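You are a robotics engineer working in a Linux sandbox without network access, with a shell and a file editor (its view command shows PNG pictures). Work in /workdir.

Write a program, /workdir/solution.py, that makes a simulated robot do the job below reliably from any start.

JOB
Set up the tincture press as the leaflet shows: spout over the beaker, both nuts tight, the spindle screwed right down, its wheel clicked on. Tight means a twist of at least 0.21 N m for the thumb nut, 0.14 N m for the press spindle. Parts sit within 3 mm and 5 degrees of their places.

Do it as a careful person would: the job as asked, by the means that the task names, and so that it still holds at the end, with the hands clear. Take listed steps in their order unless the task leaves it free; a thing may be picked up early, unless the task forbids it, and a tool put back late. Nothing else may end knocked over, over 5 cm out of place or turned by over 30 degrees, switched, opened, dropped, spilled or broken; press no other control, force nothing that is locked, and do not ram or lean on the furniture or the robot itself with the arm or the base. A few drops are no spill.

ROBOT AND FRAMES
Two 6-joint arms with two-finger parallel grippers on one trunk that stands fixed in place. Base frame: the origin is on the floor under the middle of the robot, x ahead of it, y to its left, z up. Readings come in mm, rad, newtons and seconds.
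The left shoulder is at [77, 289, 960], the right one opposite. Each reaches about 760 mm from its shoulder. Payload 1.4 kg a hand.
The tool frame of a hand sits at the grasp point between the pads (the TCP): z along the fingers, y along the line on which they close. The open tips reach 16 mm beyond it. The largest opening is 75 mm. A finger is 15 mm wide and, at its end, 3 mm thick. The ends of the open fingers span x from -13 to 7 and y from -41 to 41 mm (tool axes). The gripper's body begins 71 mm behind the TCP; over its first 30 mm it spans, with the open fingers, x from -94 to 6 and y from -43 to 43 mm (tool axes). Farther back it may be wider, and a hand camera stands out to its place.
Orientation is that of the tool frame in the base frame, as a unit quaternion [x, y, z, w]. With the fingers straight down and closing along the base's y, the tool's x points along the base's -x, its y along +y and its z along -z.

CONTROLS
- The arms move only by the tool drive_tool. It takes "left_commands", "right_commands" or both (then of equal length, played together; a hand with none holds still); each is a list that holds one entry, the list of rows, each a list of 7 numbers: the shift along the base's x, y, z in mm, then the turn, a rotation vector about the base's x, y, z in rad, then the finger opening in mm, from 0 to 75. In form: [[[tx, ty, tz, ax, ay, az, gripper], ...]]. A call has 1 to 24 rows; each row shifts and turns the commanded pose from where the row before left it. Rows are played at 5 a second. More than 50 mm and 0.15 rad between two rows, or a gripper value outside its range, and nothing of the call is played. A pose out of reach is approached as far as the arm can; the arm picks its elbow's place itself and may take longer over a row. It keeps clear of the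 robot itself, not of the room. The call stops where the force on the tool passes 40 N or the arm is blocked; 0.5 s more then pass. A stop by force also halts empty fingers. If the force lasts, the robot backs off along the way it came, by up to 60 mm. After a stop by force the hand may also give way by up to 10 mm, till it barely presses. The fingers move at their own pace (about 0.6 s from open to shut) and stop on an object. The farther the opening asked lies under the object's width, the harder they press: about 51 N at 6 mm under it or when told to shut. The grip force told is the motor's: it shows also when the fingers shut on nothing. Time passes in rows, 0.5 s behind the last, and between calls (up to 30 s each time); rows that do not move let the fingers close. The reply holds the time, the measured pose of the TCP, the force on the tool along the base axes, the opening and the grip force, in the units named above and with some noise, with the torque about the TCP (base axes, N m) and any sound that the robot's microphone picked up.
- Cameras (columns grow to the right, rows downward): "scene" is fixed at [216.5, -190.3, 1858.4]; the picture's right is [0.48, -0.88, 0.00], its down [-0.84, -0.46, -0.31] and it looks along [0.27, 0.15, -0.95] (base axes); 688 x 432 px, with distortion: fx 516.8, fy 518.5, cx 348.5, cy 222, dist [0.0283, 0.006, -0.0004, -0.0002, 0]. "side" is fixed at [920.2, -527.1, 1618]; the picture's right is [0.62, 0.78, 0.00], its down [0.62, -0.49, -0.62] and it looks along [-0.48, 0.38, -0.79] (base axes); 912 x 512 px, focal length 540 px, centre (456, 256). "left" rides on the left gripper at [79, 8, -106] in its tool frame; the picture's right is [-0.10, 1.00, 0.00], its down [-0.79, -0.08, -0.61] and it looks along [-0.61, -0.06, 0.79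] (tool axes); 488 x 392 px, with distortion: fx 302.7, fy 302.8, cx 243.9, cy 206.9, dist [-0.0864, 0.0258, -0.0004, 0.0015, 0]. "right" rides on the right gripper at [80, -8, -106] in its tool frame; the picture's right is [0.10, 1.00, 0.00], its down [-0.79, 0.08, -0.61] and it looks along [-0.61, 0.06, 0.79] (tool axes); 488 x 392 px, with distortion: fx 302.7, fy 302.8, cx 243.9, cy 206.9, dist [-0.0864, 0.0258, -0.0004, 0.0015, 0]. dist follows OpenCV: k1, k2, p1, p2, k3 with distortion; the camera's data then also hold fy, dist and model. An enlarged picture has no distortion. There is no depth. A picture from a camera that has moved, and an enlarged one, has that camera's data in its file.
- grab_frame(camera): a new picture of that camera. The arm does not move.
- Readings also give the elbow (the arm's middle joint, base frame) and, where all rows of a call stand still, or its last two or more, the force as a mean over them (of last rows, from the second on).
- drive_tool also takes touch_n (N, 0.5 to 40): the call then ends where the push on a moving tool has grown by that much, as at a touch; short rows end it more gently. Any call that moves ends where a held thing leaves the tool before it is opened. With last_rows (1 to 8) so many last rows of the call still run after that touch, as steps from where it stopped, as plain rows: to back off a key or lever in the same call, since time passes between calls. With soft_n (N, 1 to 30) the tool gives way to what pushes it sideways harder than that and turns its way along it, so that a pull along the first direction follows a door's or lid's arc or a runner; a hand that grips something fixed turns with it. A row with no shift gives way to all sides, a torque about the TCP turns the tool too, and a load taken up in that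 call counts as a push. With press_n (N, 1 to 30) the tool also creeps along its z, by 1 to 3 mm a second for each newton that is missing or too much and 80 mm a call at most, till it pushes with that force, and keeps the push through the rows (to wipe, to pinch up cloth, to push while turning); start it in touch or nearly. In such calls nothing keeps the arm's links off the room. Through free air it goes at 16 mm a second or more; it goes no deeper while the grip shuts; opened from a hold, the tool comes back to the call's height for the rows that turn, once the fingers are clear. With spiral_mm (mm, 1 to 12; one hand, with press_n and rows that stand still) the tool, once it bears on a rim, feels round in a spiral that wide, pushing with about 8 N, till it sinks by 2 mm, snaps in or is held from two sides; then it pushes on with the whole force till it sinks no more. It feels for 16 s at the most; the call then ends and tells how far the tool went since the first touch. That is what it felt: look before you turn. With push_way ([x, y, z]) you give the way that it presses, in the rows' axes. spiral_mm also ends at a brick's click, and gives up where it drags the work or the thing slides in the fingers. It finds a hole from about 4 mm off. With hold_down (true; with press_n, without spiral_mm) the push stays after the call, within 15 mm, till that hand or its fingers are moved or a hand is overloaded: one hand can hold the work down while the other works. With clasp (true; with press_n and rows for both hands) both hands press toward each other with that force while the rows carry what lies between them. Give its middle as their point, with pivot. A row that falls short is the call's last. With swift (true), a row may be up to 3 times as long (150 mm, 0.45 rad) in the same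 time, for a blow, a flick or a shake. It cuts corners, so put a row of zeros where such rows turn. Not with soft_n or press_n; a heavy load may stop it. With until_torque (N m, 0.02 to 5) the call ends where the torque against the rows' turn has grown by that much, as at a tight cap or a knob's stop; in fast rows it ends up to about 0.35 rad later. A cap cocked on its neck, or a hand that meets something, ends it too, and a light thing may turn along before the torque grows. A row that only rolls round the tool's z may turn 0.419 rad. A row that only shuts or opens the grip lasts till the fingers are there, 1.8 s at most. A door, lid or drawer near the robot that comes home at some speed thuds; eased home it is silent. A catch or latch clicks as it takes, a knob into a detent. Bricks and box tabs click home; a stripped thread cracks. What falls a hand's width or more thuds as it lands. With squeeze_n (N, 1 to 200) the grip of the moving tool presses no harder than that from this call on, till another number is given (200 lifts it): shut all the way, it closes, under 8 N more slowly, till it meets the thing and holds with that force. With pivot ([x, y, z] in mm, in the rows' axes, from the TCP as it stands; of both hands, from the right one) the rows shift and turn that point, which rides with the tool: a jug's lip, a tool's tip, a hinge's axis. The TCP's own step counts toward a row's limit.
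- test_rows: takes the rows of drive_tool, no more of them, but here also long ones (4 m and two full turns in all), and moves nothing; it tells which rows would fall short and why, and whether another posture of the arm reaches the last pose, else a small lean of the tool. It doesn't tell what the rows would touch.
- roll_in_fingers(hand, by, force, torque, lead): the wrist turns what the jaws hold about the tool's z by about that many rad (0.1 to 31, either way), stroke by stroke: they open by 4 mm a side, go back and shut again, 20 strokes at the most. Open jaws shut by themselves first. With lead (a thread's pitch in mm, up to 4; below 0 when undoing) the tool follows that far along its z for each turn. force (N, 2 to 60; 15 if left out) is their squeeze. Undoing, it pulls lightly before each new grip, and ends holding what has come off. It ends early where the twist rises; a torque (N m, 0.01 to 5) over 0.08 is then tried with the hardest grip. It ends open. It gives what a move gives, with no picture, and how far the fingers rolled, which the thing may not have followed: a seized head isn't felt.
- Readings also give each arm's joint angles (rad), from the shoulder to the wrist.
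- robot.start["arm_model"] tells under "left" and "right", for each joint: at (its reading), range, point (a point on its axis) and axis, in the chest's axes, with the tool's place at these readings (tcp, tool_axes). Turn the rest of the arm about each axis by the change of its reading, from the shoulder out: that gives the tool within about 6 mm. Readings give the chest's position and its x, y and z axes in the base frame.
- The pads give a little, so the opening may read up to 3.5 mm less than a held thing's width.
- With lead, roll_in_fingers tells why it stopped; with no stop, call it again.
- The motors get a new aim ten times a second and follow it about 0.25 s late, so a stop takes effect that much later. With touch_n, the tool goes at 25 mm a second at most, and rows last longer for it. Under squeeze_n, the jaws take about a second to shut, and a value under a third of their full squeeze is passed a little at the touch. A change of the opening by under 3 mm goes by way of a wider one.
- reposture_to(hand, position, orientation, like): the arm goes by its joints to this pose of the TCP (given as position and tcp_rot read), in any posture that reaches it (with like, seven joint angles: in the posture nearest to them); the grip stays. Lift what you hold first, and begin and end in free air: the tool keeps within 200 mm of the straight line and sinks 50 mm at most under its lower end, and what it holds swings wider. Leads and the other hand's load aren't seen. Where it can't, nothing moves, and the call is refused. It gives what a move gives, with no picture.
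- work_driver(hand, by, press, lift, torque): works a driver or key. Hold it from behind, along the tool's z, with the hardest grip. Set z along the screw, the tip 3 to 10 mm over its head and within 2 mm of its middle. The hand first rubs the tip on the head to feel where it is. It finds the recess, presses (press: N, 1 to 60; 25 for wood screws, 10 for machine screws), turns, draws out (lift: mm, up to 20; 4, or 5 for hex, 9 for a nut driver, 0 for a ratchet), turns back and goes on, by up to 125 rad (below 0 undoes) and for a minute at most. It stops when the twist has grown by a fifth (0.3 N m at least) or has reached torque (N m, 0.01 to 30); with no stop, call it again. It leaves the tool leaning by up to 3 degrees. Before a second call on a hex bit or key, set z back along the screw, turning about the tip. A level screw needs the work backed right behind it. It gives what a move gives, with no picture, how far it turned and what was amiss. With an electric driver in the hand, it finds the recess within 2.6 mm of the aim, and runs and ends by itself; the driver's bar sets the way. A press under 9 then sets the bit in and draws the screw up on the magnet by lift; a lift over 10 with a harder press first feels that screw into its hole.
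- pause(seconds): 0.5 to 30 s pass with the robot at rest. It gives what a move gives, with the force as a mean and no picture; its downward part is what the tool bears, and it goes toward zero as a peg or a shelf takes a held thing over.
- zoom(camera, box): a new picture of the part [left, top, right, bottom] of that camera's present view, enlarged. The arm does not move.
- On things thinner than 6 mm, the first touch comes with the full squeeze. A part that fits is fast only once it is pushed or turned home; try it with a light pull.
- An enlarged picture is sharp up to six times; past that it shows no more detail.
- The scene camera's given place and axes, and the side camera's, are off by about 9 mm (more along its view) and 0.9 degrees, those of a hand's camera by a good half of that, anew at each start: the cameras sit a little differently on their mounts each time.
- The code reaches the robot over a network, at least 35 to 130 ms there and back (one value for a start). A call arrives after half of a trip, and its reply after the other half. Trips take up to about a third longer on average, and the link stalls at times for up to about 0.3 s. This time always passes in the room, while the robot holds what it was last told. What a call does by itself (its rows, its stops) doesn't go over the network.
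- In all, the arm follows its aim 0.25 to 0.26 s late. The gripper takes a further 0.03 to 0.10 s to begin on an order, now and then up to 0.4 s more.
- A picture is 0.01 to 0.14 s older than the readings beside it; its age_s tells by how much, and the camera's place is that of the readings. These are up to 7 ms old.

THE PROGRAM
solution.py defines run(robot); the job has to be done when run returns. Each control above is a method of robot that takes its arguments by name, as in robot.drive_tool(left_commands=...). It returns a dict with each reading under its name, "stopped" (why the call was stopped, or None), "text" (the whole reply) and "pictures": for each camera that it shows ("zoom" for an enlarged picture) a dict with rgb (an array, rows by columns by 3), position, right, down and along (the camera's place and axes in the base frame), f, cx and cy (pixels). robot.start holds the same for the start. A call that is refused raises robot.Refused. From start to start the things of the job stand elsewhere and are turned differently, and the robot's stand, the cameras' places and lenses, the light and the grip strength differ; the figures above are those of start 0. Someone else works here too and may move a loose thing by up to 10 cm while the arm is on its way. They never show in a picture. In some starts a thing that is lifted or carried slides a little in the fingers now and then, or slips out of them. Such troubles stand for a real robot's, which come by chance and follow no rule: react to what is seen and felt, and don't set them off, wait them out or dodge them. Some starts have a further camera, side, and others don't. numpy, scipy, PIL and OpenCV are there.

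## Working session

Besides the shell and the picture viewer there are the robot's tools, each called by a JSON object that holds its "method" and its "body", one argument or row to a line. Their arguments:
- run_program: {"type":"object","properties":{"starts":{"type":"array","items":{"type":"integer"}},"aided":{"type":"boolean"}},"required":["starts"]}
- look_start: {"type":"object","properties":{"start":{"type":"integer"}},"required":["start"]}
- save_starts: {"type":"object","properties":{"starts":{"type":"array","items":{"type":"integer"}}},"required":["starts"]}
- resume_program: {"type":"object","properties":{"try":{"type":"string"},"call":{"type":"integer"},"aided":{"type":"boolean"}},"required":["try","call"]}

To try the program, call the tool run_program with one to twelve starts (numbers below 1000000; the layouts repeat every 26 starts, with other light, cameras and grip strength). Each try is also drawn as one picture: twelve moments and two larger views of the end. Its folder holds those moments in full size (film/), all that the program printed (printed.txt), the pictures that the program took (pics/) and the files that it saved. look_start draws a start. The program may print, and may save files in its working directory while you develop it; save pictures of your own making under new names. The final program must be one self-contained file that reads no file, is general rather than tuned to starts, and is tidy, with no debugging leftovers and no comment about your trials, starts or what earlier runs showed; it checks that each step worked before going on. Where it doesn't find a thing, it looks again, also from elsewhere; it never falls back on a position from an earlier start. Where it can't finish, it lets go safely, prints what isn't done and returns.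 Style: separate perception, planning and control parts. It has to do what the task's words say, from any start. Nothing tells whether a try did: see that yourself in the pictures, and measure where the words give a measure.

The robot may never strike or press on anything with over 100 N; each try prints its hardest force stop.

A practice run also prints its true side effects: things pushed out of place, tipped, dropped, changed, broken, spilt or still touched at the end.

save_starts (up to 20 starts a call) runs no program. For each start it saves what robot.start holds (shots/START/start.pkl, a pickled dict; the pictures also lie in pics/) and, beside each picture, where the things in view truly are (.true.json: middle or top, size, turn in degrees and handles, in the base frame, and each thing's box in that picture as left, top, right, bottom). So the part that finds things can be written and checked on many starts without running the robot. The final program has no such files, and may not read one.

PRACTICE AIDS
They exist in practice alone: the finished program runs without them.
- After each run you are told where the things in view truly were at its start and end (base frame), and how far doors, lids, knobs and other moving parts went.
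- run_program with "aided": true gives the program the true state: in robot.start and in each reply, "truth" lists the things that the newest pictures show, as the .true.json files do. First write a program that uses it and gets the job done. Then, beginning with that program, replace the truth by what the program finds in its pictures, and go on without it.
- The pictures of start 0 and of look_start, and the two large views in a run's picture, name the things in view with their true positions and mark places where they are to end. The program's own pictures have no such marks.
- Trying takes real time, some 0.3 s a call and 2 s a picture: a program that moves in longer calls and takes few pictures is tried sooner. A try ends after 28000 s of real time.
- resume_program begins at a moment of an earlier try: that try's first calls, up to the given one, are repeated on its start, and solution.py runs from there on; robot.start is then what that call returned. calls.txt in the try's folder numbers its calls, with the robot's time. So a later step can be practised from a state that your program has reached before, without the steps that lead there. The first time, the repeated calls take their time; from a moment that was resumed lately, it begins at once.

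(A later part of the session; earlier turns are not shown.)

```bash
cd /workdir; cat src/80_skills.py
```

```text
# ======================================================================================
# Control: the skills
# ======================================================================================

SQUEEZE = {'beaker': 25, 'strainer': 18, 'pan': 45, 'basket': 25, 'pouch': 20, 'ram': 30, 'sleeve': 30, 'bar': 50,
           'nut': 45, 'spindle': 45, 'wheel': 60}
RUNNING_SQUEEZE, FULL_SQUEEZE, WRIST_FRICTION = 12, 200, 0.09


def sits(step, off, held=False):
    """Whether a part with this turn and shift from its seat is in it; one that is still held is judged harder."""
    tilt, yaw = norm(off[:2]), 0.0 if SHAPES[step.kind].symmetric else abs(off[2])
    play = 6.0 if step.kind == 'pouch' else 2.2 if step.kind == 'strainer' and held else 3.2
    rise = 3.0 if step.torque else np.clip(0.4 * step.entry, 2.0 if held else 2.8, 5.0)
    slant = 0.16 if step.kind == 'pouch' else 0.07 if held else 0.085
    return tilt < slant and yaw < 0.055 and norm(off[3:5]) < play and off[5] < rise


class Skills(Room):
    """Taking, putting, screwing and dragging, each guided by the hand's camera."""

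    # ---- taking

    def inspect(self, arm, part):
        """Measures a loose part from close by; one that is not there is forgotten."""
        picture = arm.picture(part.middle, part.shape.radius + 30)
        if self.perched(part):
            score, thing = locate_placed(picture, part, self.press)
        else:
            score, thing = locate(picture, part, self.others(part), 24)
        D.p('inspect', part.kind, score, 'shift', thing.middle - part.middle, 'at', thing.middle, 'lean', np.degrees(lean(thing.pose)), D.true(thing), D.pic(part.kind, picture, [thing], self.others(part))) #DBG
        if score < 0.27:
            self.things.remove(part)
            self.false_finds.append(part)
            raise Setback(f'the {part.kind} is not where it was')
        part.pose = thing.pose

    def take(self, side, part, pick):
        arm, things, perched = self.use(side), self.obstacles(part), self.perched(part)
        D.p('take', part.kind, side, 'cost', pick.cost, 'tilt', np.degrees(np.arctan2(pick.grip.tools[0, 2, 0], -pick.grip.tools[0, 2, 2])), 'open', pick.opening, 'back', pick.back) #DBG
        for _ in range(3):
            self.travel(arm, arm.model.joints(shift(*pick.back) @ part.pose @ pick.tool), pick.opening)
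            self.inspect(arm, part)
            pick = best_pick(arm.model, part, pick.grip, things, arm.tool)
            if pick is None:
                raise Setback(f'the {part.kind} cannot be taken as planned')
            tool = part.pose @ pick.tool
            if norm(arm.error(shift(*pick.back) @ tool, (0, 0, 0)) * [100, 100, 100, 1, 1, 1]) < 25:
                break
        arm.opening = pick.opening
        arm.follow(arm.model.joints(np.array([shift(*pick.back * share) @ tool for share in (0.9, 0.6, 0.3, 0)])), 14.0)
        pose, score = locate_held(self.close_up(arm, part), part, arm.tool, self.press[1:])
        D.p('between', score, as_vector(inverse(part.pose) @ pose) * MM) #DBG
        if score < 0.2:
            raise Setback(f'the {part.kind} is not between the fingers')
        part.pose = pose
        arm.settle(pose @ pick.tool, (0, 0, 10), np.array([20, 20, 20, 0.8, 0.8, 0.8]), 1.0)
        held = inverse(arm.tool) @ pose
        arm.set_fingers(0, squeeze_n=SQUEEZE[part.kind])
        D.p('width', arm.width, pick.grip.width) #DBG
        if abs(arm.width + 1 - pick.grip.width) > 5:
            arm.set_fingers(pick.opening)
            raise Setback(f'the fingers missed the {part.kind}')
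        self.things.remove(part)
        arm.load, arm.grip = Thing(part.kind, shift(y=-place(held @ pick.tool)[1]) @ held), pick.grip
        if perched and self.holds_fast(arm):
            self.placed = self.let_go(arm, arm.held.pose)
            raise Setback(f'the {part.kind} is stuck on the press')
        arm.move(shift(*pick.back * 0.7) @ arm.tool)
        self.check_load(arm, self.close_up(arm, arm.held), loose=pick.grip.cost > 6)
        return arm

    @staticmethod
    def close_up(arm, part):
        return arm.picture(part.middle, max(part.shape.radius + 12, 42))

    def check_load(self, arm, picture, loose=False):
        """Measures how the held part lies in the fingers."""
        pose, score = locate_held(picture, arm.held, arm.tool, self.press[1:], loose)
        if score < 0.3 and not loose:
            return self.check_load(arm, picture, loose=True)
        D.p('load', score, as_vector(shift(z=-8) @ inverse(arm.tool) @ pose @ inverse(arm.load.pose) @ shift(z=8)) * MM, 'w', arm.width, D.pic('load', picture, [Thing(arm.load.kind, pose)], self.press[1:])) #DBG
        if arm.width < arm.grip.width - 8 or (score < 0.2 and arm.grip.width < 8):
            kind, arm.load = arm.load.kind, None
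            raise Setback(f'the {kind} is no longer held')
        arm.load.pose = inverse(arm.tool) @ pose

    # ---- putting

    def let_go(self, arm, pose):
        """Opens the fingers as far as they have room; returns the part, which now has this pose."""
        part, arm.load = Thing(arm.load.kind, pose), None
        self.things.append(part)
        with suppress(Blocked):
            arm.relax()
        arm.set_fingers(arm.grip.width + RELEASE_SPARE)
        if arm.width < arm.opening - 4:
            D.p('HEMMED', arm.width, arm.opening) #DBG
            arm.set_fingers(arm.width - 1)
        return part

    def set_down(self, arm, pose):
        """Puts the load on the table."""
        kind, hold = arm.load.kind, inverse(arm.load.pose)
        cost, pose = best_put(arm.model, kind, hold, arm.grip.width, pose, 18, self.obstacles(), False)
        if cost == np.inf:
            raise Setback(f'the {kind} cannot be put down as it is held')
        self.come_down_to(arm, shift(z=18) @ pose @ hold)
        self.check_load(arm, self.close_up(arm, arm.held))
        arm.move(shift(z=-3) @ pose @ inverse(arm.load.pose), 6.0)
        D.p('down', arm.held.middle, as_vector(inverse(pose) @ arm.held.pose) * MM) #DBG
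        if norm(place(arm.held.pose) - place(pose)) > 10:
            arm.back_off()
            raise Setback(f'the {kind} does not get down to the table')
        self.let_go(arm, rest(arm.held, self.things, tipping=False))
        arm.back_off()

    def transfer(self, part, way):
        D.p('transfer', part.kind, 'to', place(way.end), 'lean', np.degrees(lean(way.end))) #DBG
        part.pose = way.start
        self.set_down(self.take(way.side, part, way.pick), way.end)

    def clear_away(self, part, allowed):
        """Moves a part to one of the allowed spots."""
        takers = cheapest_first((grip.cost + tilt_cost(grip.tools[0]), side, grip)
                                for side in self.arms for grip in grips(part.kind))
        way = (plan_regrasp(self.models, part, takers, self.obstacles(part), allowed)
               or not upright(part) and plan_righting(self.models, part, self.obstacles(part)))
        if not way:
            raise Setback(f'the {part.kind} cannot be moved out of the way')
        self.transfer(part, way)

    # ---- fitting

    def sight_press(self, arm, pictures, pose, hiders):
        """Where a pose on the press lies for this arm, going by its pictures (the last one a wide one)."""
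        move = slide_search(pictures[-1], self.press, 12, hiders, level=False)[0]
        more, score = fit(pictures, moved(self.press, move), pose, [0.008] * 3 + [2.5] * 3, hiders)
        D.p('press', score, 'drift', as_vector(inverse(pose) @ more @ move @ pose) * MM, [D.pic('press', p, moved(self.press, more @ move) + hiders) for p in pictures]) #DBG
        if score < 0.28:
            raise Setback('the press is not as expected')
        return more @ move @ pose

    def sight_seat(self, arm, pose, loose=False):
        """Measures the load and the press in the same pictures; returns the pose on the press as this arm has it."""
        close = arm.picture(arm.held.middle - 8 * UP, max(arm.load.shape.radius + 20, 45))
        self.check_load(arm, close, loose)
        return self.sight_press(arm, [close, arm.picture(arm.held.middle, 500)], pose, [arm.held])

    def sight_placed(self, arm, pose):
        """Measures the placed part; returns its turn and shift from a pose, and that pose as this arm has it."""
        part = self.placed
        close = arm.picture(part.middle, max(part.shape.radius + 20, 45))
        seat = self.sight_press(arm, [close, arm.picture(part.middle, 500)], pose, [part])
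        drift = seat @ inverse(pose)
        score, thing = locate_placed(close, Thing(part.kind, drift @ part.pose), moved(self.press, drift))
        D.p('placed', score, as_vector(inverse(seat) @ thing.pose) * MM, D.true(thing), D.pic('placed', close, [thing], moved(self.press, drift))) #DBG
        if score < 0.2:
            self.things.remove(part)
            self.placed = None
            raise Setback(f'the {part.kind} is not on the press')
        part.pose = inverse(drift) @ thing.pose
        return as_vector(inverse(seat) @ thing.pose), seat

    @staticmethod
    def offset(arm, seat):
        """Turn and shift of the load from its seat."""
        return as_vector(inverse(seat) @ arm.held.pose)

    def enter(self, arm, step, seat, aside):
        """Lines the load up just over where it engages, aside mm off along the view; lowers it if that worked."""
        foot, view = place(arm.load.pose), (arm.tool @ arm.model.mount)[:3, 2] * [1, 1, 0]
        goal = shift(*(step.entry * UP + aside * view / (norm(view) + 0.05))) @ seat @ inverse(arm.load.pose)
        q = arm.model.joints(goal)
        high = abs(place(goal, foot)[2] - SHOULDER_HEIGHT) < 110
        hover = arm.model.tool(q - arm.shoulder_step(q, foot, 4)) if high else shift(z=4) @ goal
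        arm.move(hover, 6.0)
        arm.settle(hover, foot, np.array([25, 25, 80 if step.kind in ('bar', 'pan') else 5, 1, 1, 0.4]), 0.65)
        D.p('hover', self.offset(arm, seat) * MM) #DBG
        if norm(arm.error(hover, foot) * [40, 40, 15, 1, 1, 0.6]) > 4.5:
            return False
        if high:
            arm.sink(foot, self.offset(arm, seat)[5] - step.entry + 6)
        else:
            arm.move(shift(z=-6) @ goal, 6.0)
        D.p('entered', self.offset(arm, seat) * MM) #DBG
        return True

    def lower(self, arm, seat, height, wiggles):
        """Brings the load down to a height over its seat, wiggling it where it catches; tells whether it got there."""
        for attempt in range(wiggles + 1):
            arm.move(shift(z=height or -3) @ seat @ inverse(arm.load.pose), 7.0)
            reached = self.offset(arm, seat)[5]
            D.p('lowered', self.offset(arm, seat) * MM, arm.force) #DBG
            if reached < height + 2.2:
                return True
            if attempt < wiggles:
                goal = shift(z=max(reached - 7, height - 4)) @ seat @ inverse(arm.load.pose)
                arm.wiggle(goal, place(seat), 2.0 + attempt, 0.015 * (not arm.load.shape.symmetric))
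                D.p('wiggled', self.offset(arm, seat) * MM) #DBG
        return False

    def tries_to_enter(self, arm, step, pose):
        """Brings the load to the mouth of its seat again and again; each time gives the seat as this arm has it."""
        for attempt, aside in enumerate((0, 0, 0.9, -0.9, 1.8, -1.8)):
            seat = self.sight_seat(arm, pose, loose=attempt > 0)
            if self.enter(arm, step, seat, aside):
                yield seat
            arm.move(shift(z=step.entry + HOVER - self.offset(arm, seat)[5]) @ arm.tool, 8.0)
        raise Setback(f'the {step.kind} does not go in')

    def insert(self, arm, step, pose):
        """Puts the load into its seat."""
        for attempt, seat in enumerate(self.tries_to_enter(arm, step, pose)):
            if step.kind in ('sleeve', 'bar') and self.offset(arm, seat)[5] > step.entry - 2.5:
                self.feel_in(arm, seat)
            if (self.offset(arm, seat)[5] < step.entry - 2
                    or attempt and self.lower(arm, seat, max(step.entry - 7, 0), 1)):
                self.lower(arm, seat, step.release, 3)
            off = self.offset(arm, self.sight_seat(arm, pose, loose=True))
            D.p('inserted', off * MM) #DBG
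            if sits(step, off - [0, 0, 0, 0, 0, step.release], held=True):
                return

    def feel_in(self, arm, seat):
        """Feels round for the mouth of the seat, if the load is near enough to find it."""
        if norm(self.offset(arm, seat)[3:5]) < 4:
            arm.press(6, spiral_mm=4)
            D.p('felt', self.offset(arm, seat) * MM, D.true(arm.held)) #DBG

    @staticmethod
    def holds_fast(arm):
        """Whether the load stays where it is under a light pull."""
        start = arm.tool
        with suppress(Blocked):
            arm.move(shift(z=10) @ start, 6.0)
        rise = place(arm.tool)[2] - place(start)[2]
        D.p('pull', rise, arm.force) #DBG
        if rise < 5:
            arm.move(start, 6.0)
        return rise < 5

    # ---- screwing

    @staticmethod
    def turn(arm, start, hold, angle, lead, torque):
        """Turns a part clockwise from a pose, sinking by lead for each rad; tells whether it stayed under a torque."""
        angles = np.linspace(0, angle, 1 + int(np.ceil(angle / 0.143)))[1:]
        tools = start @ shift(z=-lead * angles) @ spin('z', -angles) @ hold
        free = arm.run(arm.model.joints(tools), until_torque=torque)
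        D.p('stroke', free, as_vector(inverse(tools[-1]) @ arm.tool) * MM, arm.force, 'Mz %.2f' % arm.moment[2], 'lag6 %.1f' % ((arm.aim - arm.read)[5] * 1e3), arm.width) #DBG
        return free

    def start_thread(self, arm, step, pose, stroke):
        """Sets the load on its thread and gives it a first turn; returns its height over its seat."""
        for seat in self.tries_to_enter(arm, step, pose):
            if norm(self.offset(arm, seat)[3:5]) > 1.2:
                self.feel_in(arm, seat)
            off = self.offset(arm, self.sight_seat(arm, pose, loose=True))
            D.p('on thread', off * MM) #DBG
            if sits(step, off - [0, 0, 0, 0, 0, step.entry - 2], held=True):
                hold = inverse(arm.load.pose)
                with suppress(Blocked):
                    self.turn(arm, shift(z=off[5] - 3) @ seat, hold, stroke, step.pitch / (2 * np.pi), 0.25)
                if self.holds_fast(arm):
                    return off[5] - step.pitch * stroke / (2 * np.pi)
                arm.move(shift(z=8) @ arm.tool)
                self.travel(arm, arm.model.joints(shift(z=step.entry + HOVER) @ pose @ hold))

    @staticmethod
    def tighten(arm, axis, torque):
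        """Turns on in small steps till the twist is well over a torque; returns the twist that was reached."""
        start, twists = arm.tool, [0.0]
        for angle in np.arange(1, 25) * 0.025:
            arm.run(arm.model.joints(np.array([turned_about(axis, -angle * UP) @ start] * 3)))
            twists.append(arm.moment[2] - WRIST_FRICTION)
            if min(twists[-2:]) > 1.4 * torque or twists[-1] > 2.3 * torque:
                break
        D.p('tighten', np.array(twists[1:]) * 100, 'turned %.0f' % (-as_vector(arm.tool @ inverse(start))[2] * 1e3), arm.force, 'lag6 %.1f' % ((arm.aim - arm.read)[5] * 1e3)) #DBG
        arm.relax()
        return np.mean(twists[-2:])

    def screw_down(self, arm, step, grip, pose, stroke):
        """Runs the placed part down in strokes with a light grip till it is snug, then tightens it with a hard one."""
        part, hold, lead = self.placed, grip.tools[0], step.pitch / (2 * np.pi)
        off, seat = self.sight_placed(arm, pose)
        height, snug, twist = off[5], False, 0.0
        arm.move(shift(z=height) @ seat @ hold, 12.0)
        for _ in range(int(1.3 * step.entry / (lead * stroke)) + 8):
            guess = Thing(part.kind, shift(z=height) @ seat)
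            picture = self.close_up(arm, guess)
            score, thing = locate_placed(picture, guess, self.press[1:], 5)
            off = as_vector(inverse(seat) @ thing.pose)
            D.p('  seen', score, off * MM, 'height', height, D.true(thing), D.pic('screw', picture, [thing], self.press[1:])) #DBG
            if score < 0.2:
                raise Setback(f'the {part.kind} is not on its thread')
            seat, height = seat @ shift(*off[3:5] / 3), (height + off[5]) / 2
            part.pose = shift(z=height) @ pose
            arm.settle(shift(z=height) @ seat @ hold, (0, 0, 10), np.array([15, 15, 2, 0.7, 0.7, 0.7]), 1.2, 2)
            arm.set_fingers(0, squeeze_n=FULL_SQUEEZE if snug else RUNNING_SQUEEZE)
            if abs(arm.width + 1 - grip.width) > 5:
                raise Setback(f'the fingers missed the {part.kind}')
            if snug:
                twist = self.tighten(arm, place(seat), step.torque)
                snug = twist > step.torque / 2
            else:
                snug = not self.turn(arm, shift(z=height - 0.5) @ seat, hold, stroke, lead, 0.15)
            arm.set_fingers(grip.width + 16)
            if twist > 1.4 * step.torque:
                return
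            turned = (0.5 - heading(inverse(seat) @ arm.tool @ inverse(hold))) % (2 * np.pi) - 0.5
            height -= lead * turned
            back = np.linspace(turned, 0, 1 + int(np.ceil(abs(turned) / 0.4)))
            arm.run(arm.model.joints(shift(z=height) @ seat @ spin('z', -np.r_[back, 0]) @ hold), swift=True)
        raise Setback(f'the {part.kind} does not get tight')

    def click_on(self, arm, step, pose):
        """Pushes the wheel onto the spindle till it is heard to snap in, or holds under a pull."""
        arm.sounds.clear()
        for seat in self.tries_to_enter(arm, step, pose):
            if self.offset(arm, seat)[5] > step.entry - 3.5:
                self.feel_in(arm, seat)
            else:
                self.lower(arm, seat, 0, 0)
            for force in (10, 18):
                if self.offset(arm, seat)[5] < step.entry - 4 and not arm.heard('snap'):
                    arm.press(force)
            D.p('wheel', arm.sounds, self.offset(arm, seat) * MM, D.true(arm.held)) #DBG
            if arm.heard('snap') or (self.offset(arm, seat)[5] < 3 and self.holds_fast(arm)):
                return

    # ---- dragging

    def drag(self, pull):
        """Takes the base by a post and pulls it over the table."""
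        arm = self.use(pull.side)
        D.p('drag', pull.side, pull.way, 'from', place(self.base.pose), np.degrees(heading(self.base.pose)), 'to', place(pull.end), np.degrees(heading(pull.end))) #DBG
        self.travel(arm, arm.model.joints(shift(*pull.back) @ pull.tool), POST_OPENING)
        tool = self.sight_press(arm, [arm.picture(place(pull.tool), 500)], pull.tool, [])
        arm.move(tool, 12.0)
        arm.set_fingers(0, squeeze_n=40)
        D.p('post width', arm.width) #DBG
        try:
            if abs(arm.width - 17) > 5:
                raise Setback('the fingers missed the post')
            goal, ahead, lead = shift(*pull.way) @ tool, pull.way / norm(pull.way), 20.0
            for _ in range(3):
                arm.move(shift(*lead * ahead) @ goal, 8.0)
                D.p('dragged', place(arm.tool) - place(goal), arm.force) #DBG
                short = (place(goal) - place(arm.tool)) @ ahead
                if short < 12:
                    break
                lead = min(lead + short, 90.0)
        except Blocked:
            pass
        finally:
            arm.relax()
            self.shift_press(trail(self.base.pose, pull.post, (place(arm.tool) - place(tool)) * [1, 1, 0])[-1]
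                             @ inverse(self.base.pose))
            arm.set_fingers(POST_OPENING)
            with suppress(Setback):
                arm.move(shift(*pull.back) @ arm.tool)
```

```bash
cd /workdir; cat src/20_vision.py
```

```text
# ======================================================================================
# Perception: pictures and outline fitting
# ======================================================================================

DIRECTIONS = 8


def given_camera_pose(data):
    u, _, vt = np.linalg.svd(np.c_[data['right'], data['down'], data['along']])
    pose = shift(*data['position'])
    pose[:3, :3] = u @ vt
    return pose


class Picture:
    """An undistorted picture with the pose of its camera; a hand's picture also knows the fingers."""

    def __init__(self, rgb, focal, centre, pose, mount=None, opening=0.0):
        self.rgb, self.focal, self.centre, self.pose = rgb, focal, np.array(centre) - 0.5, pose
        self.mount, self.opening = mount, opening
        self.size = np.array(rgb.shape[1::-1])
        self.blank = np.zeros(rgb.shape[:2], bool)

    @cached_property
    def halved(self):
        half = Picture(cv2.resize(self.rgb, None, fx=0.5, fy=0.5, interpolation=cv2.INTER_AREA), self.focal / 2,
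                       (self.centre + 0.5) / 2, self.pose, self.mount, self.opening)
        half.blank = self.blank[::2, ::2][:half.size[1], :half.size[0]]
        return half

    def move_camera(self, move):
        self.pose = self.halved.pose = move @ self.pose

    def blank_out(self, points):
        """Leaves the hull of the points out of account."""
        if ((points - self.eye) @ self.pose[:3, 2]).min() > 20:
            hull = cv2.convexHull(self.pixels(points).clip(-1e4, 1e4).astype(np.int32))
            self.blank = cv2.fillConvexPoly(self.blank.astype(np.uint8), hull, 1) > 0

    def sees(self, thing):
        """Whether nearly all of the thing lies in the picture and outside its blanks."""
        pixels = self.pixels(apply(thing.pose, thing.shape.skin))
        x, y = pixels[self.shows(pixels)].astype(int).T
        return (~self.blank[y, x]).sum() > 0.85 * len(pixels)

    @property
    def eye(self):
        return self.pose[:3, 3]

    def pixels(self, points):
        local = (points - self.eye) @ self.pose[:3, :3]
        return local[..., :2] / np.maximum(local[..., 2:], 1.0) * self.focal + self.centre

    def shows(self, pixels, border=4):
        return ((pixels > border) & (pixels < self.size - 1 - border)).all(-1)

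    def on_level(self, pixels, height):
        """Where the rays through the pixels meet a level plane."""
        flat = (np.asarray(pixels, float) - self.centre) / self.focal
        rays = np.concatenate([flat, np.ones_like(flat[..., :1])], -1) @ self.pose[:3, :3].T
        return self.eye + rays * (height - self.eye[2]) / rays[..., 2:]

    def scale(self, point):
        """Pixels for each mm at a point."""
        return self.focal / max((point - self.eye) @ self.pose[:3, 2], 30.0)

    @cached_property
    def gradients(self):
        """Products (xx, xy, yy) of the colour gradients, in units of a just noticeable edge."""
        image = cv2.GaussianBlur(self.rgb.astype(np.float32), (0, 0), 0.8)
        gx, gy = cv2.Sobel(image, -1, 1, 0, scale=1 / 8), cv2.Sobel(image, -1, 0, 1, scale=1 / 8)
        level = cv2.GaussianBlur(image.mean(2), (0, 0), 6) + 8
        products = np.dstack([(gx * gx).sum(2), (gx * gy).sum(2), (gy * gy).sum(2)]) / level[..., None]
        products[self.blank] = 0
        grain = np.median((products[::4, ::4, 0] + products[::4, ::4, 2])[~self.blank[::4, ::4]])
        return products / np.float32(0.12 + 4 * grain)

    @cached_property
    def edge_maps(self):
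        """For each direction of the normal, how well each pixel lies on such an edge (0 to 1)."""
        xx, xy, yy = cv2.split(self.gradients)
        maps = []
        for angle in np.arange(DIRECTIONS) * np.pi / DIRECTIONS:
            c, s = np.float32(np.cos(angle)), np.float32(np.sin(angle))
            across = c * c * xx + 2 * c * s * xy + s * s * yy
            maps.append(cv2.GaussianBlur(across / (across + 1.5) * (across / (xx + yy + 1e-4)) ** 3, (0, 0), 1.2))
        return maps

    def nearest_edges(self, pixels, normals, width):
        """For each point, the distance along its normal to the best edge nearby, and that edge's weight."""
        steps = np.arange(-int(2.5 * width) - 2, int(2.5 * width) + 3, dtype=np.float32)
        where = (pixels[:, None] + steps[:, None] * normals[:, None]).astype(np.float32)
        xx, xy, yy = cv2.split(cv2.remap(self.gradients, where[..., 0], where[..., 1], cv2.INTER_LINEAR))
        c, s = normals[:, :1], normals[:, 1:]
        across = np.maximum(c * c * xx + 2 * c * s * xy + s * s * yy, 0)
        strength = np.sqrt(across)
        before, here, after = strength[:, :-2], strength[:, 1:-1], strength[:, 2:]
        peak = (here >= before) & (here > after)
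        offset = steps[1:-1] + peak * 0.5 * (before - after) / np.minimum(before - 2 * here + after, -1e-6)
        quality = (across / (across + 1) * (across / (xx + yy + 1e-4)) ** 3)[:, 1:-1]
        weight = peak * quality * np.exp(-0.5 * (offset / width) ** 2)
        best = np.arange(len(pixels)), weight.argmax(1)
        return offset[best], weight[best]


def visible_edges(picture, things, hiders=(), spacing=5.0):
    """Points and directions of those edges of the things that the picture can show."""
    points, tangents = [], []
    for thing in things:
        step = 1.5 ** round(np.log(spacing / picture.scale(place(thing.pose))) / np.log(1.5))
        p, t = thing.shape.outline(place(inverse(thing.pose), picture.eye), step)
        points.append(apply(thing.pose, p))
        tangents.append(t @ thing.pose[:3, :3].T)
    points, tangents = np.vstack(points), np.vstack(tangents)
    seen = picture.shows(picture.pixels(points))
    for thing in (*things, *hiders):
        back = inverse(thing.pose)
        seen[seen] = ~thing.shape.hides(apply(back, points[seen]), place(back, picture.eye))
    if picture.mount is not None:
        to_tool = picture.mount @ inverse(picture.pose)
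        seen &= ~behind_fingers(apply(to_tool, points), picture.mount[:3, 3], picture.opening)
    return points[seen], tangents[seen]


def edge_normals(picture, points, tangents):
    pixels = picture.pixels(points)
    along = picture.pixels(points + 0.1 * tangents) - pixels
    return pixels, along[:, ::-1] * [1, -1] / (norm(along, axis=1, keepdims=True) + 1e-12)


def moved(things, move):
    return [Thing(thing.kind, move @ thing.pose) for thing in things]


def fit(pictures, things, frame, doubt, hiders=(), widths=(6, 4, 2.5, 1.5, 1.2)):
    """The rigid motion that lays the things' edges on those of the pictures, and how well they lie (0 to 1).

    things may also hold a list for each picture. doubt holds the expected size of the three turns
    and three shifts, in the axes of frame.
    """
    prior = np.diag(1 / np.array(doubt, float) ** 2)
    groups = things if isinstance(things[0], list) else [things] * len(pictures)
    change, to_frame, score = np.eye(4), inverse(frame), 0.0
    for width in widths:
        start = frame @ change @ to_frame
        edges = [(picture, *visible_edges(picture, moved(group, start), hiders))
                 for picture, group in zip(pictures, groups)]
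        edges = [entry for entry in edges if len(entry[1]) >= 8]
        if not edges:
            return np.eye(4), 0.0
        for _ in range(3):
            since = frame @ change @ to_frame @ inverse(start)
            matrix, vector, weights = prior.copy(), -prior @ as_vector(change), []
            for picture, points, tangents in edges:
                points = apply(since, points)
                pixels, normals = edge_normals(picture, points, tangents @ since[:3, :3].T)
                offset, weight = picture.nearest_edges(pixels, normals, width)
                slope = np.c_[normals * picture.focal, -((pixels - picture.centre) * normals).sum(1)]
                slope /= ((points - picture.eye) @ picture.pose[:3, 2])[:, None]
                slope = slope @ (to_frame @ picture.pose)[:3, :3].T
                jacobian = np.c_[np.cross(apply(to_frame, points), slope), slope]
                trust = weight / (2 * width) ** 2
                matrix += jacobian.T @ (jacobian * trust[:, None])
                vector += jacobian.T @ (trust * offset)
                weights.append(weight)
            change = motion(np.linalg.solve(matrix, vector)) @ change
            score = float(np.concatenate(weights).mean())
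    return frame @ change @ to_frame, score


def slide_search(picture, things, reach, hiders=(), level=True):
    """The shift (level, or across the view), up to reach mm, under which the edges match best, and that match."""
    points, tangents = visible_edges(picture, things, hiders)
    if len(points) < 8:
        return np.eye(4), 0.0
    middle = points.mean(0)
    span = int(reach * picture.scale(middle)) + 1
    pixels, normals = edge_normals(picture, points, tangents)
    pixels = np.round(pixels).astype(int)
    turns = np.round(np.arctan2(normals[:, 1], normals[:, 0]) / np.pi * DIRECTIONS).astype(int) % DIRECTIONS
    low, high = pixels.min(0) - span, pixels.max(0) + span + 1
    start, stop = np.maximum(low, 0), np.minimum(high, picture.size)
    window = np.zeros((DIRECTIONS, *(high - low)[::-1]), np.float32)
    for k, edge_map in enumerate(picture.edge_maps):
        window[k, start[1] - low[1]:stop[1] - low[1], start[0] - low[0]:stop[0] - low[0]] = \
            edge_map[start[1]:stop[1], start[0]:stop[0]]
    total = np.zeros((2 * span + 1, 2 * span + 1), np.float32)
    for (x, y), k in zip(pixels - low - span, turns):
        total += window[k, y:y + 2 * span + 1, x:x + 2 * span + 1]
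    y, x = np.unravel_index(total.argmax(), total.shape)
    if level:
        offset = picture.on_level(picture.pixels(middle) + [x - span, y - span], middle[2]) - middle
    else:
        offset = picture.pose[:3, :2] @ [x - span, y - span] / picture.scale(middle)
    return shift(*offset), float(total.max()) / len(points)


def refine(picture, thing, doubt=(0.005, 0.005, 0.1, 5, 5, 2), hiders=(), widths=(4, 2.5, 1.5, 1.2)):
    """(score, thing) after fitting it to the picture."""
    move, score = fit([picture], [thing], shift(*thing.middle), doubt, hiders, widths)
    return score, Thing(thing.kind, move @ thing.pose)


def slid(picture, thing, reach, hiders=(), level=True):
    """(score, thing) after the shift that matches best."""
    move, score = slide_search(picture, [thing], reach, hiders, level)
    return score, Thing(thing.kind, move @ thing.pose)


def best_of(found):
    return max(found, key=lambda entry: entry[0])


def best_turn(picture, part, hiders):
    """The part, turned about the vertical so that the most of its edges are met; in doubt it is turned least."""
    middle, found = place(part.pose) if part.kind == 'pan' else part.middle, []
    for turn in np.radians(np.arange(-16, 17, 4) if part.kind in ('bar', *REVERSIBLE) else np.arange(-180, 180, 4)):
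        score, thing = slid(picture, Thing(part.kind, turned_about(middle, turn * UP) @ part.pose), 6, hiders)
        evidence = (score - 0.1) * len(visible_edges(picture, [thing], hiders)[0])
        found.append((evidence * (1 - 0.03 * min(abs(turn), 1)), thing))
    return best_of(found)[1]


def locate(picture, part, things, reach):
    """(score, thing) of a loose part within reach of its supposed place among the things."""
    hiders = [thing for thing in things if thing.kind != 'board' and norm(thing.middle - part.middle) < 300]
    sight = (part.middle - picture.eye) / norm(part.middle - picture.eye)
    if sight[2] > -0.55:
        return locate_by_size(picture, part, hiders, reach, sight * [1, 1, 0])
    part = best_of(slid(picture, look, reach, hiders) for look in part.looks)[1]
    if not part.shape.symmetric or abs(part.pose[2, 2]) < 0.7:
        part = best_of(slid(picture, look, 3, hiders) for look in best_turn(picture, part, hiders).looks)[1]
    guesses = [rest(part, things, tipping=False)]
    if part.kind == 'nut' and abs(part.pose[2, 2]) > 0.7:
        guesses.append(rest(reversed_part(part), things, tipping=False))
    for x, y in ((0, 0), (5, 0), (-5, 0), (0, 5), (0, -5), (9, 0), (-9, 0), (0, 9), (0, -9)):
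        pose = rest(Thing(part.kind, shift(x, y) @ part.pose), things)
        if all(norm(as_vector(inverse(other) @ pose) / [0.1, 0.1, 0.1, 99, 99, 4]) > 1 for other in guesses):
            guesses.append(pose)
    found = []
    for pose in guesses:
        thing = slid(picture, Thing(part.kind, pose), 12, hiders)[1]
        score, thing = refine(picture, thing, (0.04, 0.04, 0.1, 4, 4, 2), hiders, (6, 4, 2.5, 1.5, 1.2))
        seen, whole = (len(visible_edges(picture, [thing], others)[0]) for others in (hiders, ()))
        unrest = norm(as_vector(inverse(thing.pose) @ rest(thing, things)) / [0.3, 0.3, 99, 99, 99, 8])
        unlikely = 0.04 * min(unrest, 1) + 0.07 * (thing.pose[2, 2] < -0.7)
        found.append((score * np.sqrt(seen / max(whole, 1)) - unlikely, thing))
    return best_of(found)


def locate_by_size(picture, part, hiders, reach, away):
    """(score, thing) of a loose part in a flat view, where only its size tells how far away it is."""
    found = []
    for depth, look in itertools.product(range(-24, 25, 8), part.looks):
        guess = slid(picture, Thing(part.kind, shift(*depth * away) @ look.pose), reach, hiders, level=False)[1]
        score, thing = refine(picture, guess, (0.04, 0.04, 0.1, 4, 4, 2), hiders, (6, 4, 2.5, 1.5, 1.2))
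        found.append((score - 0.002 * norm((thing.middle - part.middle) * [1, 1, 3]), thing))
    return best_of(found)


def locate_placed(picture, part, hiders, reach=8):
    """(score, thing) of a part that sits on the press, perhaps somewhat askew."""
    looks = part.looks
    if part.kind == 'pan':
        looks = [Thing(part.kind, part.pose @ turn) for turn in spin('z', np.linspace(-0.18, 0.18, 7))]
    guesses = [part] + [slid(picture, look, reach, hiders, level=False)[1] for look in looks]
    found = [refine(picture, guess, (0.04, 0.04, 0.06, 1.5, 1.5, 2.5), hiders, (6, 4, 2.5, 1.5, 1.2))
             for guess in guesses]
    return best_of(found) if best_of(found)[0] > found[0][0] + 0.03 else found[0]


def locate_held(picture, part, tool, hiders=(), loose=False):
    """Pose of a part between the fingers, and how well it fits; a loose one may have swung far round the pads."""
    pads = tool @ shift(z=8)
    best = part.pose, 0.0
    for swing, look in [(None, part), *itertools.product((0.0, -0.2, 0.2, -0.45, 0.45) if loose else (0.0,), part.looks)]:
        guess = pads @ spin('y', swing or 0.0) @ inverse(pads) @ look.pose
        if swing is not None:
            guess = slide_search(picture, [Thing(part.kind, guess)], 7, hiders, level=False)[0] @ guess
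        move, score = fit([picture], [Thing(part.kind, guess)], pads, (0.03, 0.06, 0.03, 2, 1.5, 2), hiders)
        if score > best[1] + (0.08 if swing else 0.01):
            best = move @ guess, score
    return best


def measure_mount(pictures, openings):
    """The camera's true pose in the tool frame from pictures of its fingers (posed in tool axes), and the match."""
    mount, mirror = pictures[0].pose, np.diag([1.0, -1.0, 1.0, 1.0])
    fingers = [[Thing('finger', side @ shift(y=opening / 2)) for side in (np.eye(4), mirror)] for opening in openings]
    move, score = fit(pictures, fingers, mount, [0.007] * 3 + [3, 3, 8], widths=(25, 18, 12, 8, 5, 3, 2, 1.5))
    return inverse(move) @ mount, score
```

```bash
cd /workdir; cat src/30_survey.py; cat dev/h8.py; cat dev/hcommon.py; cat dev/sc.py
```

```text
# ======================================================================================
# Perception: finding things in a view of the whole table
# ======================================================================================

TOP_VIEW_SCALE = 1.4


def top_view(tiles, pose, area):
    """Joins enlarged pictures of a camera at pose into one that looks straight down on the points of area."""
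    down = shift(*place(pose)) @ spin('z', -np.pi / 2) @ spin('x', np.pi)
    focal = TOP_VIEW_SCALE * (place(pose)[2] - TABLE)
    pixels = Picture(np.zeros((1, 1, 3)), focal, (0.5, 0.5), down).pixels(area)
    centre, size = -pixels.min(0), tuple(int(v) // 2 * 2 for v in np.ptp(pixels, axis=0))
    total, weight = np.zeros((*size[::-1], 3), np.float32), np.zeros(size[::-1], np.float32)
    for tile in tiles:
        lens = np.array([[tile['f'], 0, tile['cx'] - 0.5], [0, tile['f'], tile['cy'] - 0.5], [0, 0, 1]])
        warp = np.array([[focal, 0, centre[0]], [0, focal, centre[1]], [0, 0, 1]]) @ (inverse(down) @ pose)[:3, :3]
        warp = warp @ inverse(lens)
        rows, columns = (np.minimum(np.arange(n), np.arange(n)[::-1]).clip(0, 20) for n in tile['rgb'].shape[:2])
        share = cv2.warpPerspective(np.outer(rows, columns).astype(np.float32), warp, size) + 1e-5
        total += share[..., None] * cv2.warpPerspective(tile['rgb'], warp, size, flags=cv2.INTER_CUBIC,
                                                        borderMode=cv2.BORDER_REPLICATE)
        weight += share
    picture = Picture((total / weight[..., None]).astype(np.uint8), focal, centre + 0.5, down)
    picture.blank = cv2.dilate((weight < 0.5).astype(np.uint8), np.ones((7, 7))) > 0
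    return picture


def grid(frame, low, high, step):
    """Points on the table, about step apart, that fill a rectangle given in a frame."""
    x, y = (np.linspace(a, b, 2 * int(np.ceil((b - a) / step)) + 1)[1::2] for a, b in zip(low, high))
    return apply(frame, [(a, b, 0) for a in x for b in y])


def candidates(picture, kind, turns, spots, reach, count):
    """The best matches, at different places, of a thing in any of the turns within reach of any of the spots."""
    found = [slid(picture.halved, Thing(kind, shift(*spot) @ turn), reach) for spot in spots for turn in turns]
    best = []
    for _, thing in sorted(found, key=lambda entry: -entry[0]):
        if len(best) < count and all(norm(thing.middle - other.middle) > 15 for other in best):
            best.append(thing)
    return best


def best_match(picture, kind, turns, spots, reach, tilt=0.005):
    """(score, thing) of the one large thing of a kind."""
    return best_of(refine(picture, thing, (tilt, tilt, 0.1, 8, 8, 8), widths=(8, 6, 4, 2.5, 1.5, 1.2))
                   for thing in candidates(picture, kind, turns, spots, reach, 4))


def find_base(picture):
    """The base, and the motion of the camera under which it stands level on the table."""
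    score, base = best_match(picture, 'base', yaws(60), grid(shift(z=TABLE), (100, -550), (750, 550), 130), 65, 0.015)
    if score < 0.45:
        raise Setback('the base is not in sight')
    move = turned_about(picture.eye, np.cross(base.pose[:3, 2], UP))
    move = shift(z=TABLE - place(move @ base.pose)[2]) @ move
    return Thing('base', on_table(*place(move @ base.pose)[:2], heading(base.pose))), move


FIXTURES = [[('ring', 75, -95)], [('block', 65, 110), ('pin', -85, 110), ('pin', -30, 110)]]
BOARD_DISTANCE = 630.0


def find_boards(picture, base):
    """The two boards, which lie side by side with the base between them, and what is fixed on them."""
    score, first = best_match(picture, 'board', yaws(90, np.pi), grid(shift(z=TABLE), (50, -650), (700, 750), 350), 175)
    beyond = first.pose @ shift(np.sign(place(inverse(first.pose) @ base.pose)[0]) * BOARD_DISTANCE)
    turns = spin('z', heading(first.pose) + np.radians(np.arange(-16, 17, 2)))
    other_score, second = best_match(picture, 'board', turns, [place(beyond)], 90)
    if score < 0.45 or other_score < 0.25:
        raise Setback('the boards are not in sight')
    poses = [on_table(*board.middle[:2], heading(board.pose)) for board in (first, second)]
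    poses = [pose @ spin('z', np.pi * (pose[:3, 1] @ place(base.pose) < 0)) for pose in poses]
    choices = [[Thing(kind, pose @ shift(x, y, 8)) for pose, group in zip(order, FIXTURES) for kind, x, y in group]
               for order in (poses, poses[::-1])]
    fixtures = max(choices, key=lambda things: sum(refine(picture, thing, widths=(2, 1.5))[0] for thing in things))
    return [Thing('board', pose) for pose in poses] + fixtures


def workplace(things):
    """A frame on the table in the middle between the boards; its y points away from the robot."""
    a, b = (thing.pose for thing in things if thing.kind == 'board')
    along = (place(a) - place(b)) * np.sign((place(a) - place(b)) @ a[:3, 0])
    return on_table(*(place(a) + place(b))[:2] / 2, np.arctan2(along[1], along[0]))


def find_leaflet(picture, frame):
    turns = spin('z', heading(frame) + np.radians(np.arange(-21, 22, 3)))
    return best_match(picture, 'leaflet', turns, grid(frame, (-180, 200), (180, 480), 40), 20)


def without(picture, things):
    """The picture with the edges of known things, and all of the leaflet's sheet, left blank."""
    blank = picture.blank.astype(np.uint8)
    for x, y in np.round(picture.pixels(visible_edges(picture, things, spacing=2.0)[0])).astype(int):
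        cv2.circle(blank, (int(x), int(y)), 3, 1, -1)
    copy = Picture(picture.rgb, picture.focal, picture.centre + 0.5, picture.pose)
    copy.blank = blank > 0
    for thing in things:
        if thing.kind == 'leaflet':
            copy.blank_out(apply(thing.pose, thing.shape.skin))
    return copy


def colour(picture, thing):
    """Logarithms of red over green, of blue over green and of green within a thing's outline, glare left out."""
    corners = cv2.convexHull(picture.pixels(apply(thing.pose, thing.shape.skin)).astype(np.float32))[:, 0]
    where = corners.mean(0) + np.linspace(0.1, 0.9, 24)[:, None, None] * (corners - corners.mean(0))
    x, y = np.round(where[picture.shows(where)]).astype(int).T
    pixels = picture.rgb[y, x][~picture.blank[y, x]]
    red, green, blue = np.log(pixels[pixels[:, 1] < 240] + 12.0).T
    return np.median([red - green, blue - green, green], axis=1) if len(green) > max(12, len(pixels) / 2) else None


# Each part's colour as it differs from that of the boards, and how far it varies.
COLOURS = {'beaker': ((-0.06, 0.16, -0.5), (0.05, 0.07, 0.35)), 'strainer': ((-0.07, 0.21, -1.0), (0.06, 0.09, 0.45)),
           'pan': ((-0.11, 0.27, 0.0), (0.06, 0.09, 0.5)), 'basket': ((0.02, 0.07, -1.3), (0.07, 0.11, 0.6)),
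           'pouch': ((-0.09, 0.0, 0.25), (0.05, 0.11, 0.25)), 'ram': ((0.15, -0.29, -0.27), (0.06, 0.08, 0.22)),
           'sleeve': ((0.06, 0.12, -1.5), (0.11, 0.13, 0.3)), 'bar': ((-0.33, 0.0, -0.9), (0.11, 0.08, 0.3)),
           'nut': ((0.17, -0.7, -0.3), (0.13, 0.33, 0.5)), 'spindle': ((-0.03, 0.17, -0.35), (0.06, 0.08, 0.35)),
           'wheel': ((1.0, 0.03, -1.25), (0.2, 0.12, 0.35))}
SURE, LIKELY = 0.58, 0.45


def likeness(picture, part, things):
    """What a part's colour adds to the score of its edges."""
    boards = [colour(picture, thing) for thing in things if thing.kind == 'board']
    seen, boards = colour(picture, part), [board for board in boards if board is not None]
    if seen is None or not boards:
        return -0.05
    usual, scatter = COLOURS[part.kind]
    misfit = (((seen - np.mean(boards, 0) - usual) / scatter) ** 2).sum()
    return -np.clip(0.025 * (misfit - 3), 0, 0.45)


def part_candidates(picture, bare, kind, angle, things, area):
    """(score, thing) for the likeliest places in an area of a part that rests at a lean; bare lacks known edges."""
    round_in_plan = SHAPES[kind].symmetric and abs(np.sin(angle)) < 0.1
    turns = (SHAPES[kind].looks[::2] if round_in_plan else yaws(48, np.pi) if kind == 'bar'
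             else yaws(8 if kind == 'pan' else 24))
    turns = shift(z=4) @ resting_poses(kind, angle, turns)
    step = 80 if round_in_plan else 170
    spots = grid(*area, step)
    spots = spots[picture.shows(picture.pixels(spots), -step * picture.scale(spots.mean(0)) / 2)]
    found = []
    for thing in candidates(bare, kind, turns, spots, step / 2 + 3, 12):
        if likeness(picture, thing, things) > -0.3 and not any(overlap(thing, other) for other in things):
            score, thing = locate(picture, thing, things, 4)
            found.append((score + likeness(picture, thing, things), thing))
    return found


def overlap(a, b):
    """Whether two things as found would fill the same room."""
    if 'board' in (a.kind, b.kind) or norm(a.middle - b.middle) > a.shape.radius + b.shape.radius:
        return False
    hulls = [cv2.convexHull(apply(thing.pose, thing.shape.skin)[:, :2].astype(np.float32)) for thing in (a, b)]
    if 'base' in (a.kind, b.kind) or 'leaflet' in (a.kind, b.kind):
        part, large = (a, b) if a.shape.radius < b.shape.radius else (b, a)
        return np.median(large.shape.distance(apply(inverse(large.pose) @ part.pose, part.shape.skin))) < 0
    return cv2.intersectConvexConvex(*hulls)[0] > 0.3 * min(cv2.contourArea(hull) for hull in hulls)


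def find_parts(picture, kinds, things, area, plausible):
    """Looks for loose parts of these kinds among the known things; those that don't stand upright come second."""
    found, rivals, missing = [], [], list(kinds)
    for upright, least in ((True, SURE), (False, LIKELY)):
        bare = without(picture, things + found)
        for kind in dict.fromkeys(missing):
            for angle in np.radians(RESTS[kind][:1] if upright else RESTS[kind]):
                handicap = 0.07 * (angle > 0)
                rivals += [(score - handicap, thing)
                           for score, thing in part_candidates(picture, bare, kind, angle, things + found, area)
                           if plausible(thing)]
        for score, thing in sorted(rivals, key=lambda entry: -entry[0]):
            if score > least and thing.kind in missing and not any(overlap(thing, other) for other in things + found):
                thing.score = score #DBG
                found.append(thing)
                missing.remove(thing.kind)
    D.rivals = rivals #DBG
    return found


def refind(picture, group, reach, turn):
    """The level motion, up to reach mm and about turn rad, that a rigid group of things has made, and its score."""
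    middle = group[0].middle
    guesses = []
    for angle in np.arange(-turn, turn + 0.01, 0.1):
        move = turned_about(middle, angle * UP)
        slide, score = slide_search(picture.halved, moved(group, move), reach)
        guesses.append((score, slide @ move))
    move = best_of(guesses)[1]
    more, score = fit([picture], moved(group, move), shift(*place(move, middle)), (0.001, 0.001, 0.1, 8, 8, 0.5),
                      widths=(8, 6, 4, 2.5, 1.5, 1.2))
    return more @ move, score


def align_camera(picture, things):
    """The motion of a picture's camera under which it sees the known things where they are."""
    move = slide_search(picture.halved, things, 35)[0]
    more = fit([picture], moved(things, move), picture.pose, [0.015] * 3 + [9] * 3, widths=(10, 8, 6, 4, 2.5, 1.5))[0]
    return inverse(more @ move)


def brief(r): return ' | '.join(l for l in r['text'].splitlines() if not l.startswith(('left_','right_','chest','t:','truth','left joints allow','right joints allow')))[:400]
def d_true(thing):
    c=[t for t in getattr(D,'truth',None) or [] if KIND.get(t['name'])==thing.kind]
    if not c: return ''
    t=min(c,key=lambda t:norm(np.array(t['centre'])-thing.middle)); return 'TRUE %s %s y%d t%d'%([int(v) for v in t['centre']],[int(v) for v in t['foot_top_z']],t['yaw'],t['tilt'])
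def d_found(job,picture,found):
    D.p('found',*['%s %.2f %s l%d'%(t.kind,t.score,t.middle.round(),np.degrees(lean(t.pose))) for t in found],'of',job.missing(),D.pic('top',picture.halved,job.things+found))
def d_save(job,tag):
    st=dict(things=[(t.kind,t.pose) for t in job.things],press=[job.things.index(t) for t in job.press],placed=job.placed and job.things.index(job.placed),sightings=job.sightings,stands=job.stands,
      arms={s:(a.model.error,a.model.mount,a.slack,a.aim,a.opening) for s,a in job.arms.items()},cameras=job.cameras,aligned=job.aligned,done=len(job.done))
    pickle.dump(st,open('ck_%d.pkl'%D.n,'wb')); D.p('CHECKPOINT',tag,D.n,'cpu %.0f'%time.process_time()); pickle.dump(D.tr,open('track.pkl','wb'))
def step_done(job,step):
    part=job.press[-1]; D.p('DONE',step.name,d_true(part),'want',part.middle); d_save(job,step.kind)
_call=D.call
def d_call(name,args,reply):
    _call(name,args,reply)
    if name!='zoom' and not reply.get('stopped'):
        b=' | '.join(l for l in brief(reply).split(' | ') if l and not l.startswith(('stops so far','hardest press')))
        if b: D.p('TEXT',b)
D.brief,D.true,D.found,D.save,D.step_done,D.call=brief,d_true,d_found,d_save,step_done,d_call
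_persist=Job.persist
def persist(job,step,action):
    def act():
        try: return action()
        except Setback: d_save(job,'setback'); raise
    return _persist(job,step,act)
Job.persist=persist
_run=run
def run(robot):
    keep_start(robot)
    try: _run(robot)
    except Exception: D.p(traceback.format_exc()); print(traceback.format_exc()[-300:])
    print(D.n,round(D.t),round(time.time()-D.t0))
import json,glob,traceback
KIND={'press base':'base','porcelain beaker':'beaker','little strainer':'strainer','drip pan':'pan','punched basket':'basket','herb pouch':'pouch','wooden ram':'ram','spacer sleeve':'sleeve','cross bar':'bar','thumb nut':'nut','press spindle':'spindle','hand wheel':'wheel','tincture press leaflet':'leaflet','basket parts board':'board','screw parts board':'board'}
def from_truth(ts):
    out=[]
    for t in ts:
        k=KIND.get(t['name'])
        if not k: continue
        p=shift(*t['centre'][:2],740 if k in('board','base','leaflet') else t['foot_top_z'][0])@spin('z',np.radians(t['yaw']))
        if k=='pan': p=p@shift(y=12.3)
        if k=='bar': pass
        out.append(Thing(k,p))
    return out
def layout_truth(s):
    T={}
    for f in glob.glob(f'/workdir/shots/{s%26}/pics/*.true.json'):
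        for t in json.load(open(f))['things']: T[(t['name'],tuple(t['centre']))]=t
    return list(T.values())
def start_no(): return int(os.getcwd().split('start')[-1].split('_')[0].split('/')[0])
def restore(job,path):
    st=pickle.load(open(path,'rb')); job.things=[Thing(k,p) for k,p in st['things']]; job.press=[job.things[i] for i in st['press']]; job.base=job.press[0]
    job.sightings,job.stands=st['sightings'],st['stands']
    for s,a in job.arms.items(): e,m,a.slack,a.aim,a.opening=st["arms"][s]; a.model=ArmModel(s,e,m)
    job.load=st['load'] and Thing(*st['load']); job.grip=st['grip'] and Grip(*st['grip']); D.n=int(path.split('ck_')[-1][:-4])
    for k,v in st.get('extra',{}).items(): setattr(job,k,v)
def side_look(job,point,tag,things=()):
    cam='side' if 'side' in job.rig.robot.start['pictures'] else 'scene'; lens=job.rig.robot.start['pictures'][cam]; w=Picture(lens['rgb'],lens['f'],(lens['cx'],lens['cy']),given_camera_pose(lens))
    d=job.rig.zoom(cam,w.pixels(point),6); return D.pic(tag,Picture(d['rgb'],d['f'],(d['cx'],d['cy']),w.pose),things)
def true_of(job,kind,near):
    c=[t for t in D.truth if KIND.get(t['name'])==kind]
    if c: t=min(c,key=lambda t:norm(np.array(t['centre'])-near)); return t['centre'],t['foot_top_z'],'yaw',t['yaw'],'tilt',t['tilt']

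def resumed(robot,run,n):
    st=pickle.load(open(f'/workdir/runs/{run}/start.pkl','rb')); robot.start=dict(robot.start); robot.start['pictures']=st
    job=Job(robot); restore(job,f'/workdir/runs/{run}/ck_{n}.pkl'); return job
def keep_start(robot): pickle.dump(robot.start['pictures'],open('start.pkl','wb'))
def brief(r): return ' | '.join(l for l in r['text'].splitlines() if not l.startswith(('left_','right_','chest','t:','truth','left joints allow','right joints allow')))[:500]
import re
from ld import *
o=pickle.load(open('/workdir/runs/030_start0/probe.pkl','rb'))
Q=[];Y=[];S=[];W=[];ID=[]
for i,(side,qs,w,other,text) in enumerate(o):
    m=re.search(r'\(row (\d+): ([^;]*);',text)
    if m and 'other' in m[2]: k=int(m[1]); rows=[(q,0) for q in qs[max(1,k-3):k]]
    elif m: k=int(m[1]); rows=[(q,0) for q in qs[max(1,k-5):k]]+[(qs[k],1)]
    elif 'every row' in text: rows=[(q,0) for q in qs[-8::2]]+[(qs[-1],0)]
    else: print(text[:200]); continue
    for q,y in rows: Q.append(q);Y.append(y);S.append(side);W.append(w);ID.append(i)
Q,Y,S,W,ID=map(np.array,(Q,Y,S,W,ID))
M={s:ArmModel(s,0*USUAL_ERROR) for s in ('left','right')}
def frames():
    F=np.zeros((len(Q),5,4,4))
    for s in M: F[S==s]=np.stack(M[s].links(Q[S==s]),1)
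    mir=np.diag([1,-1.,1,1]); F[S=='right']=mir@F[S=='right']@mir
    return F
F=frames()
def seg(p,a,b):
    d=(b-a)[:,None]; t=np.clip(((p-a[:,None])*d).sum(-1)/(d*d).sum(-1),0,1); return norm(p-a[:,None]-t[...,None]*d,axis=-1)
if __name__=='__main__':
    print(len(Q),Y.sum())
    hb=hand_balls(50); C=apply(F[:,4],hb[:,:3]); R=hb[:,3]; nf=2*len(FINGER)
    groups={'fing':slice(0,nf),'plate':slice(nf,nf+30),'cyl':slice(nf+30,nf+32),'stalk':slice(nf+32,nf+38),'cam':slice(-2,-1),'motor':slice(-1,None)}
    sh,el,pi,wr=(place(F[:,k]) for k in range(4))
    pts={k:(C[:,s],R[s]) for k,s in groups.items()}
    pts['wrist']=(np.stack([place(F[:,3],WRIST_MOTOR),wr,pi],1),48)
    root=np.tile([60,300,860.],(len(Q),1))
    body={'plate':lambda p:Shape(boxes=TRUNK.shape.boxes).distance(p.reshape(-1,3)).reshape(p.shape[:2]),
      'col':lambda p:np.hypot(p[...,0]+60,p[...,1])-35,'base':lambda p:seg(p,root,root+[0,0,100]),'upper':lambda p:seg(p,sh,el),'fore':lambda p:seg(p,el,pi)}
    for b,f in body.items():
        for g,(c,r) in pts.items():
            d=(f(c)-r).min(1); fr=np.sort(d[Y==0]); print('%-6s%-6s free min'%(b,g),fr[[0,5,20,100]].round(),'hits below',[(d[Y==1]<v).sum() for v in fr[[0,5,20,100]]])
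```

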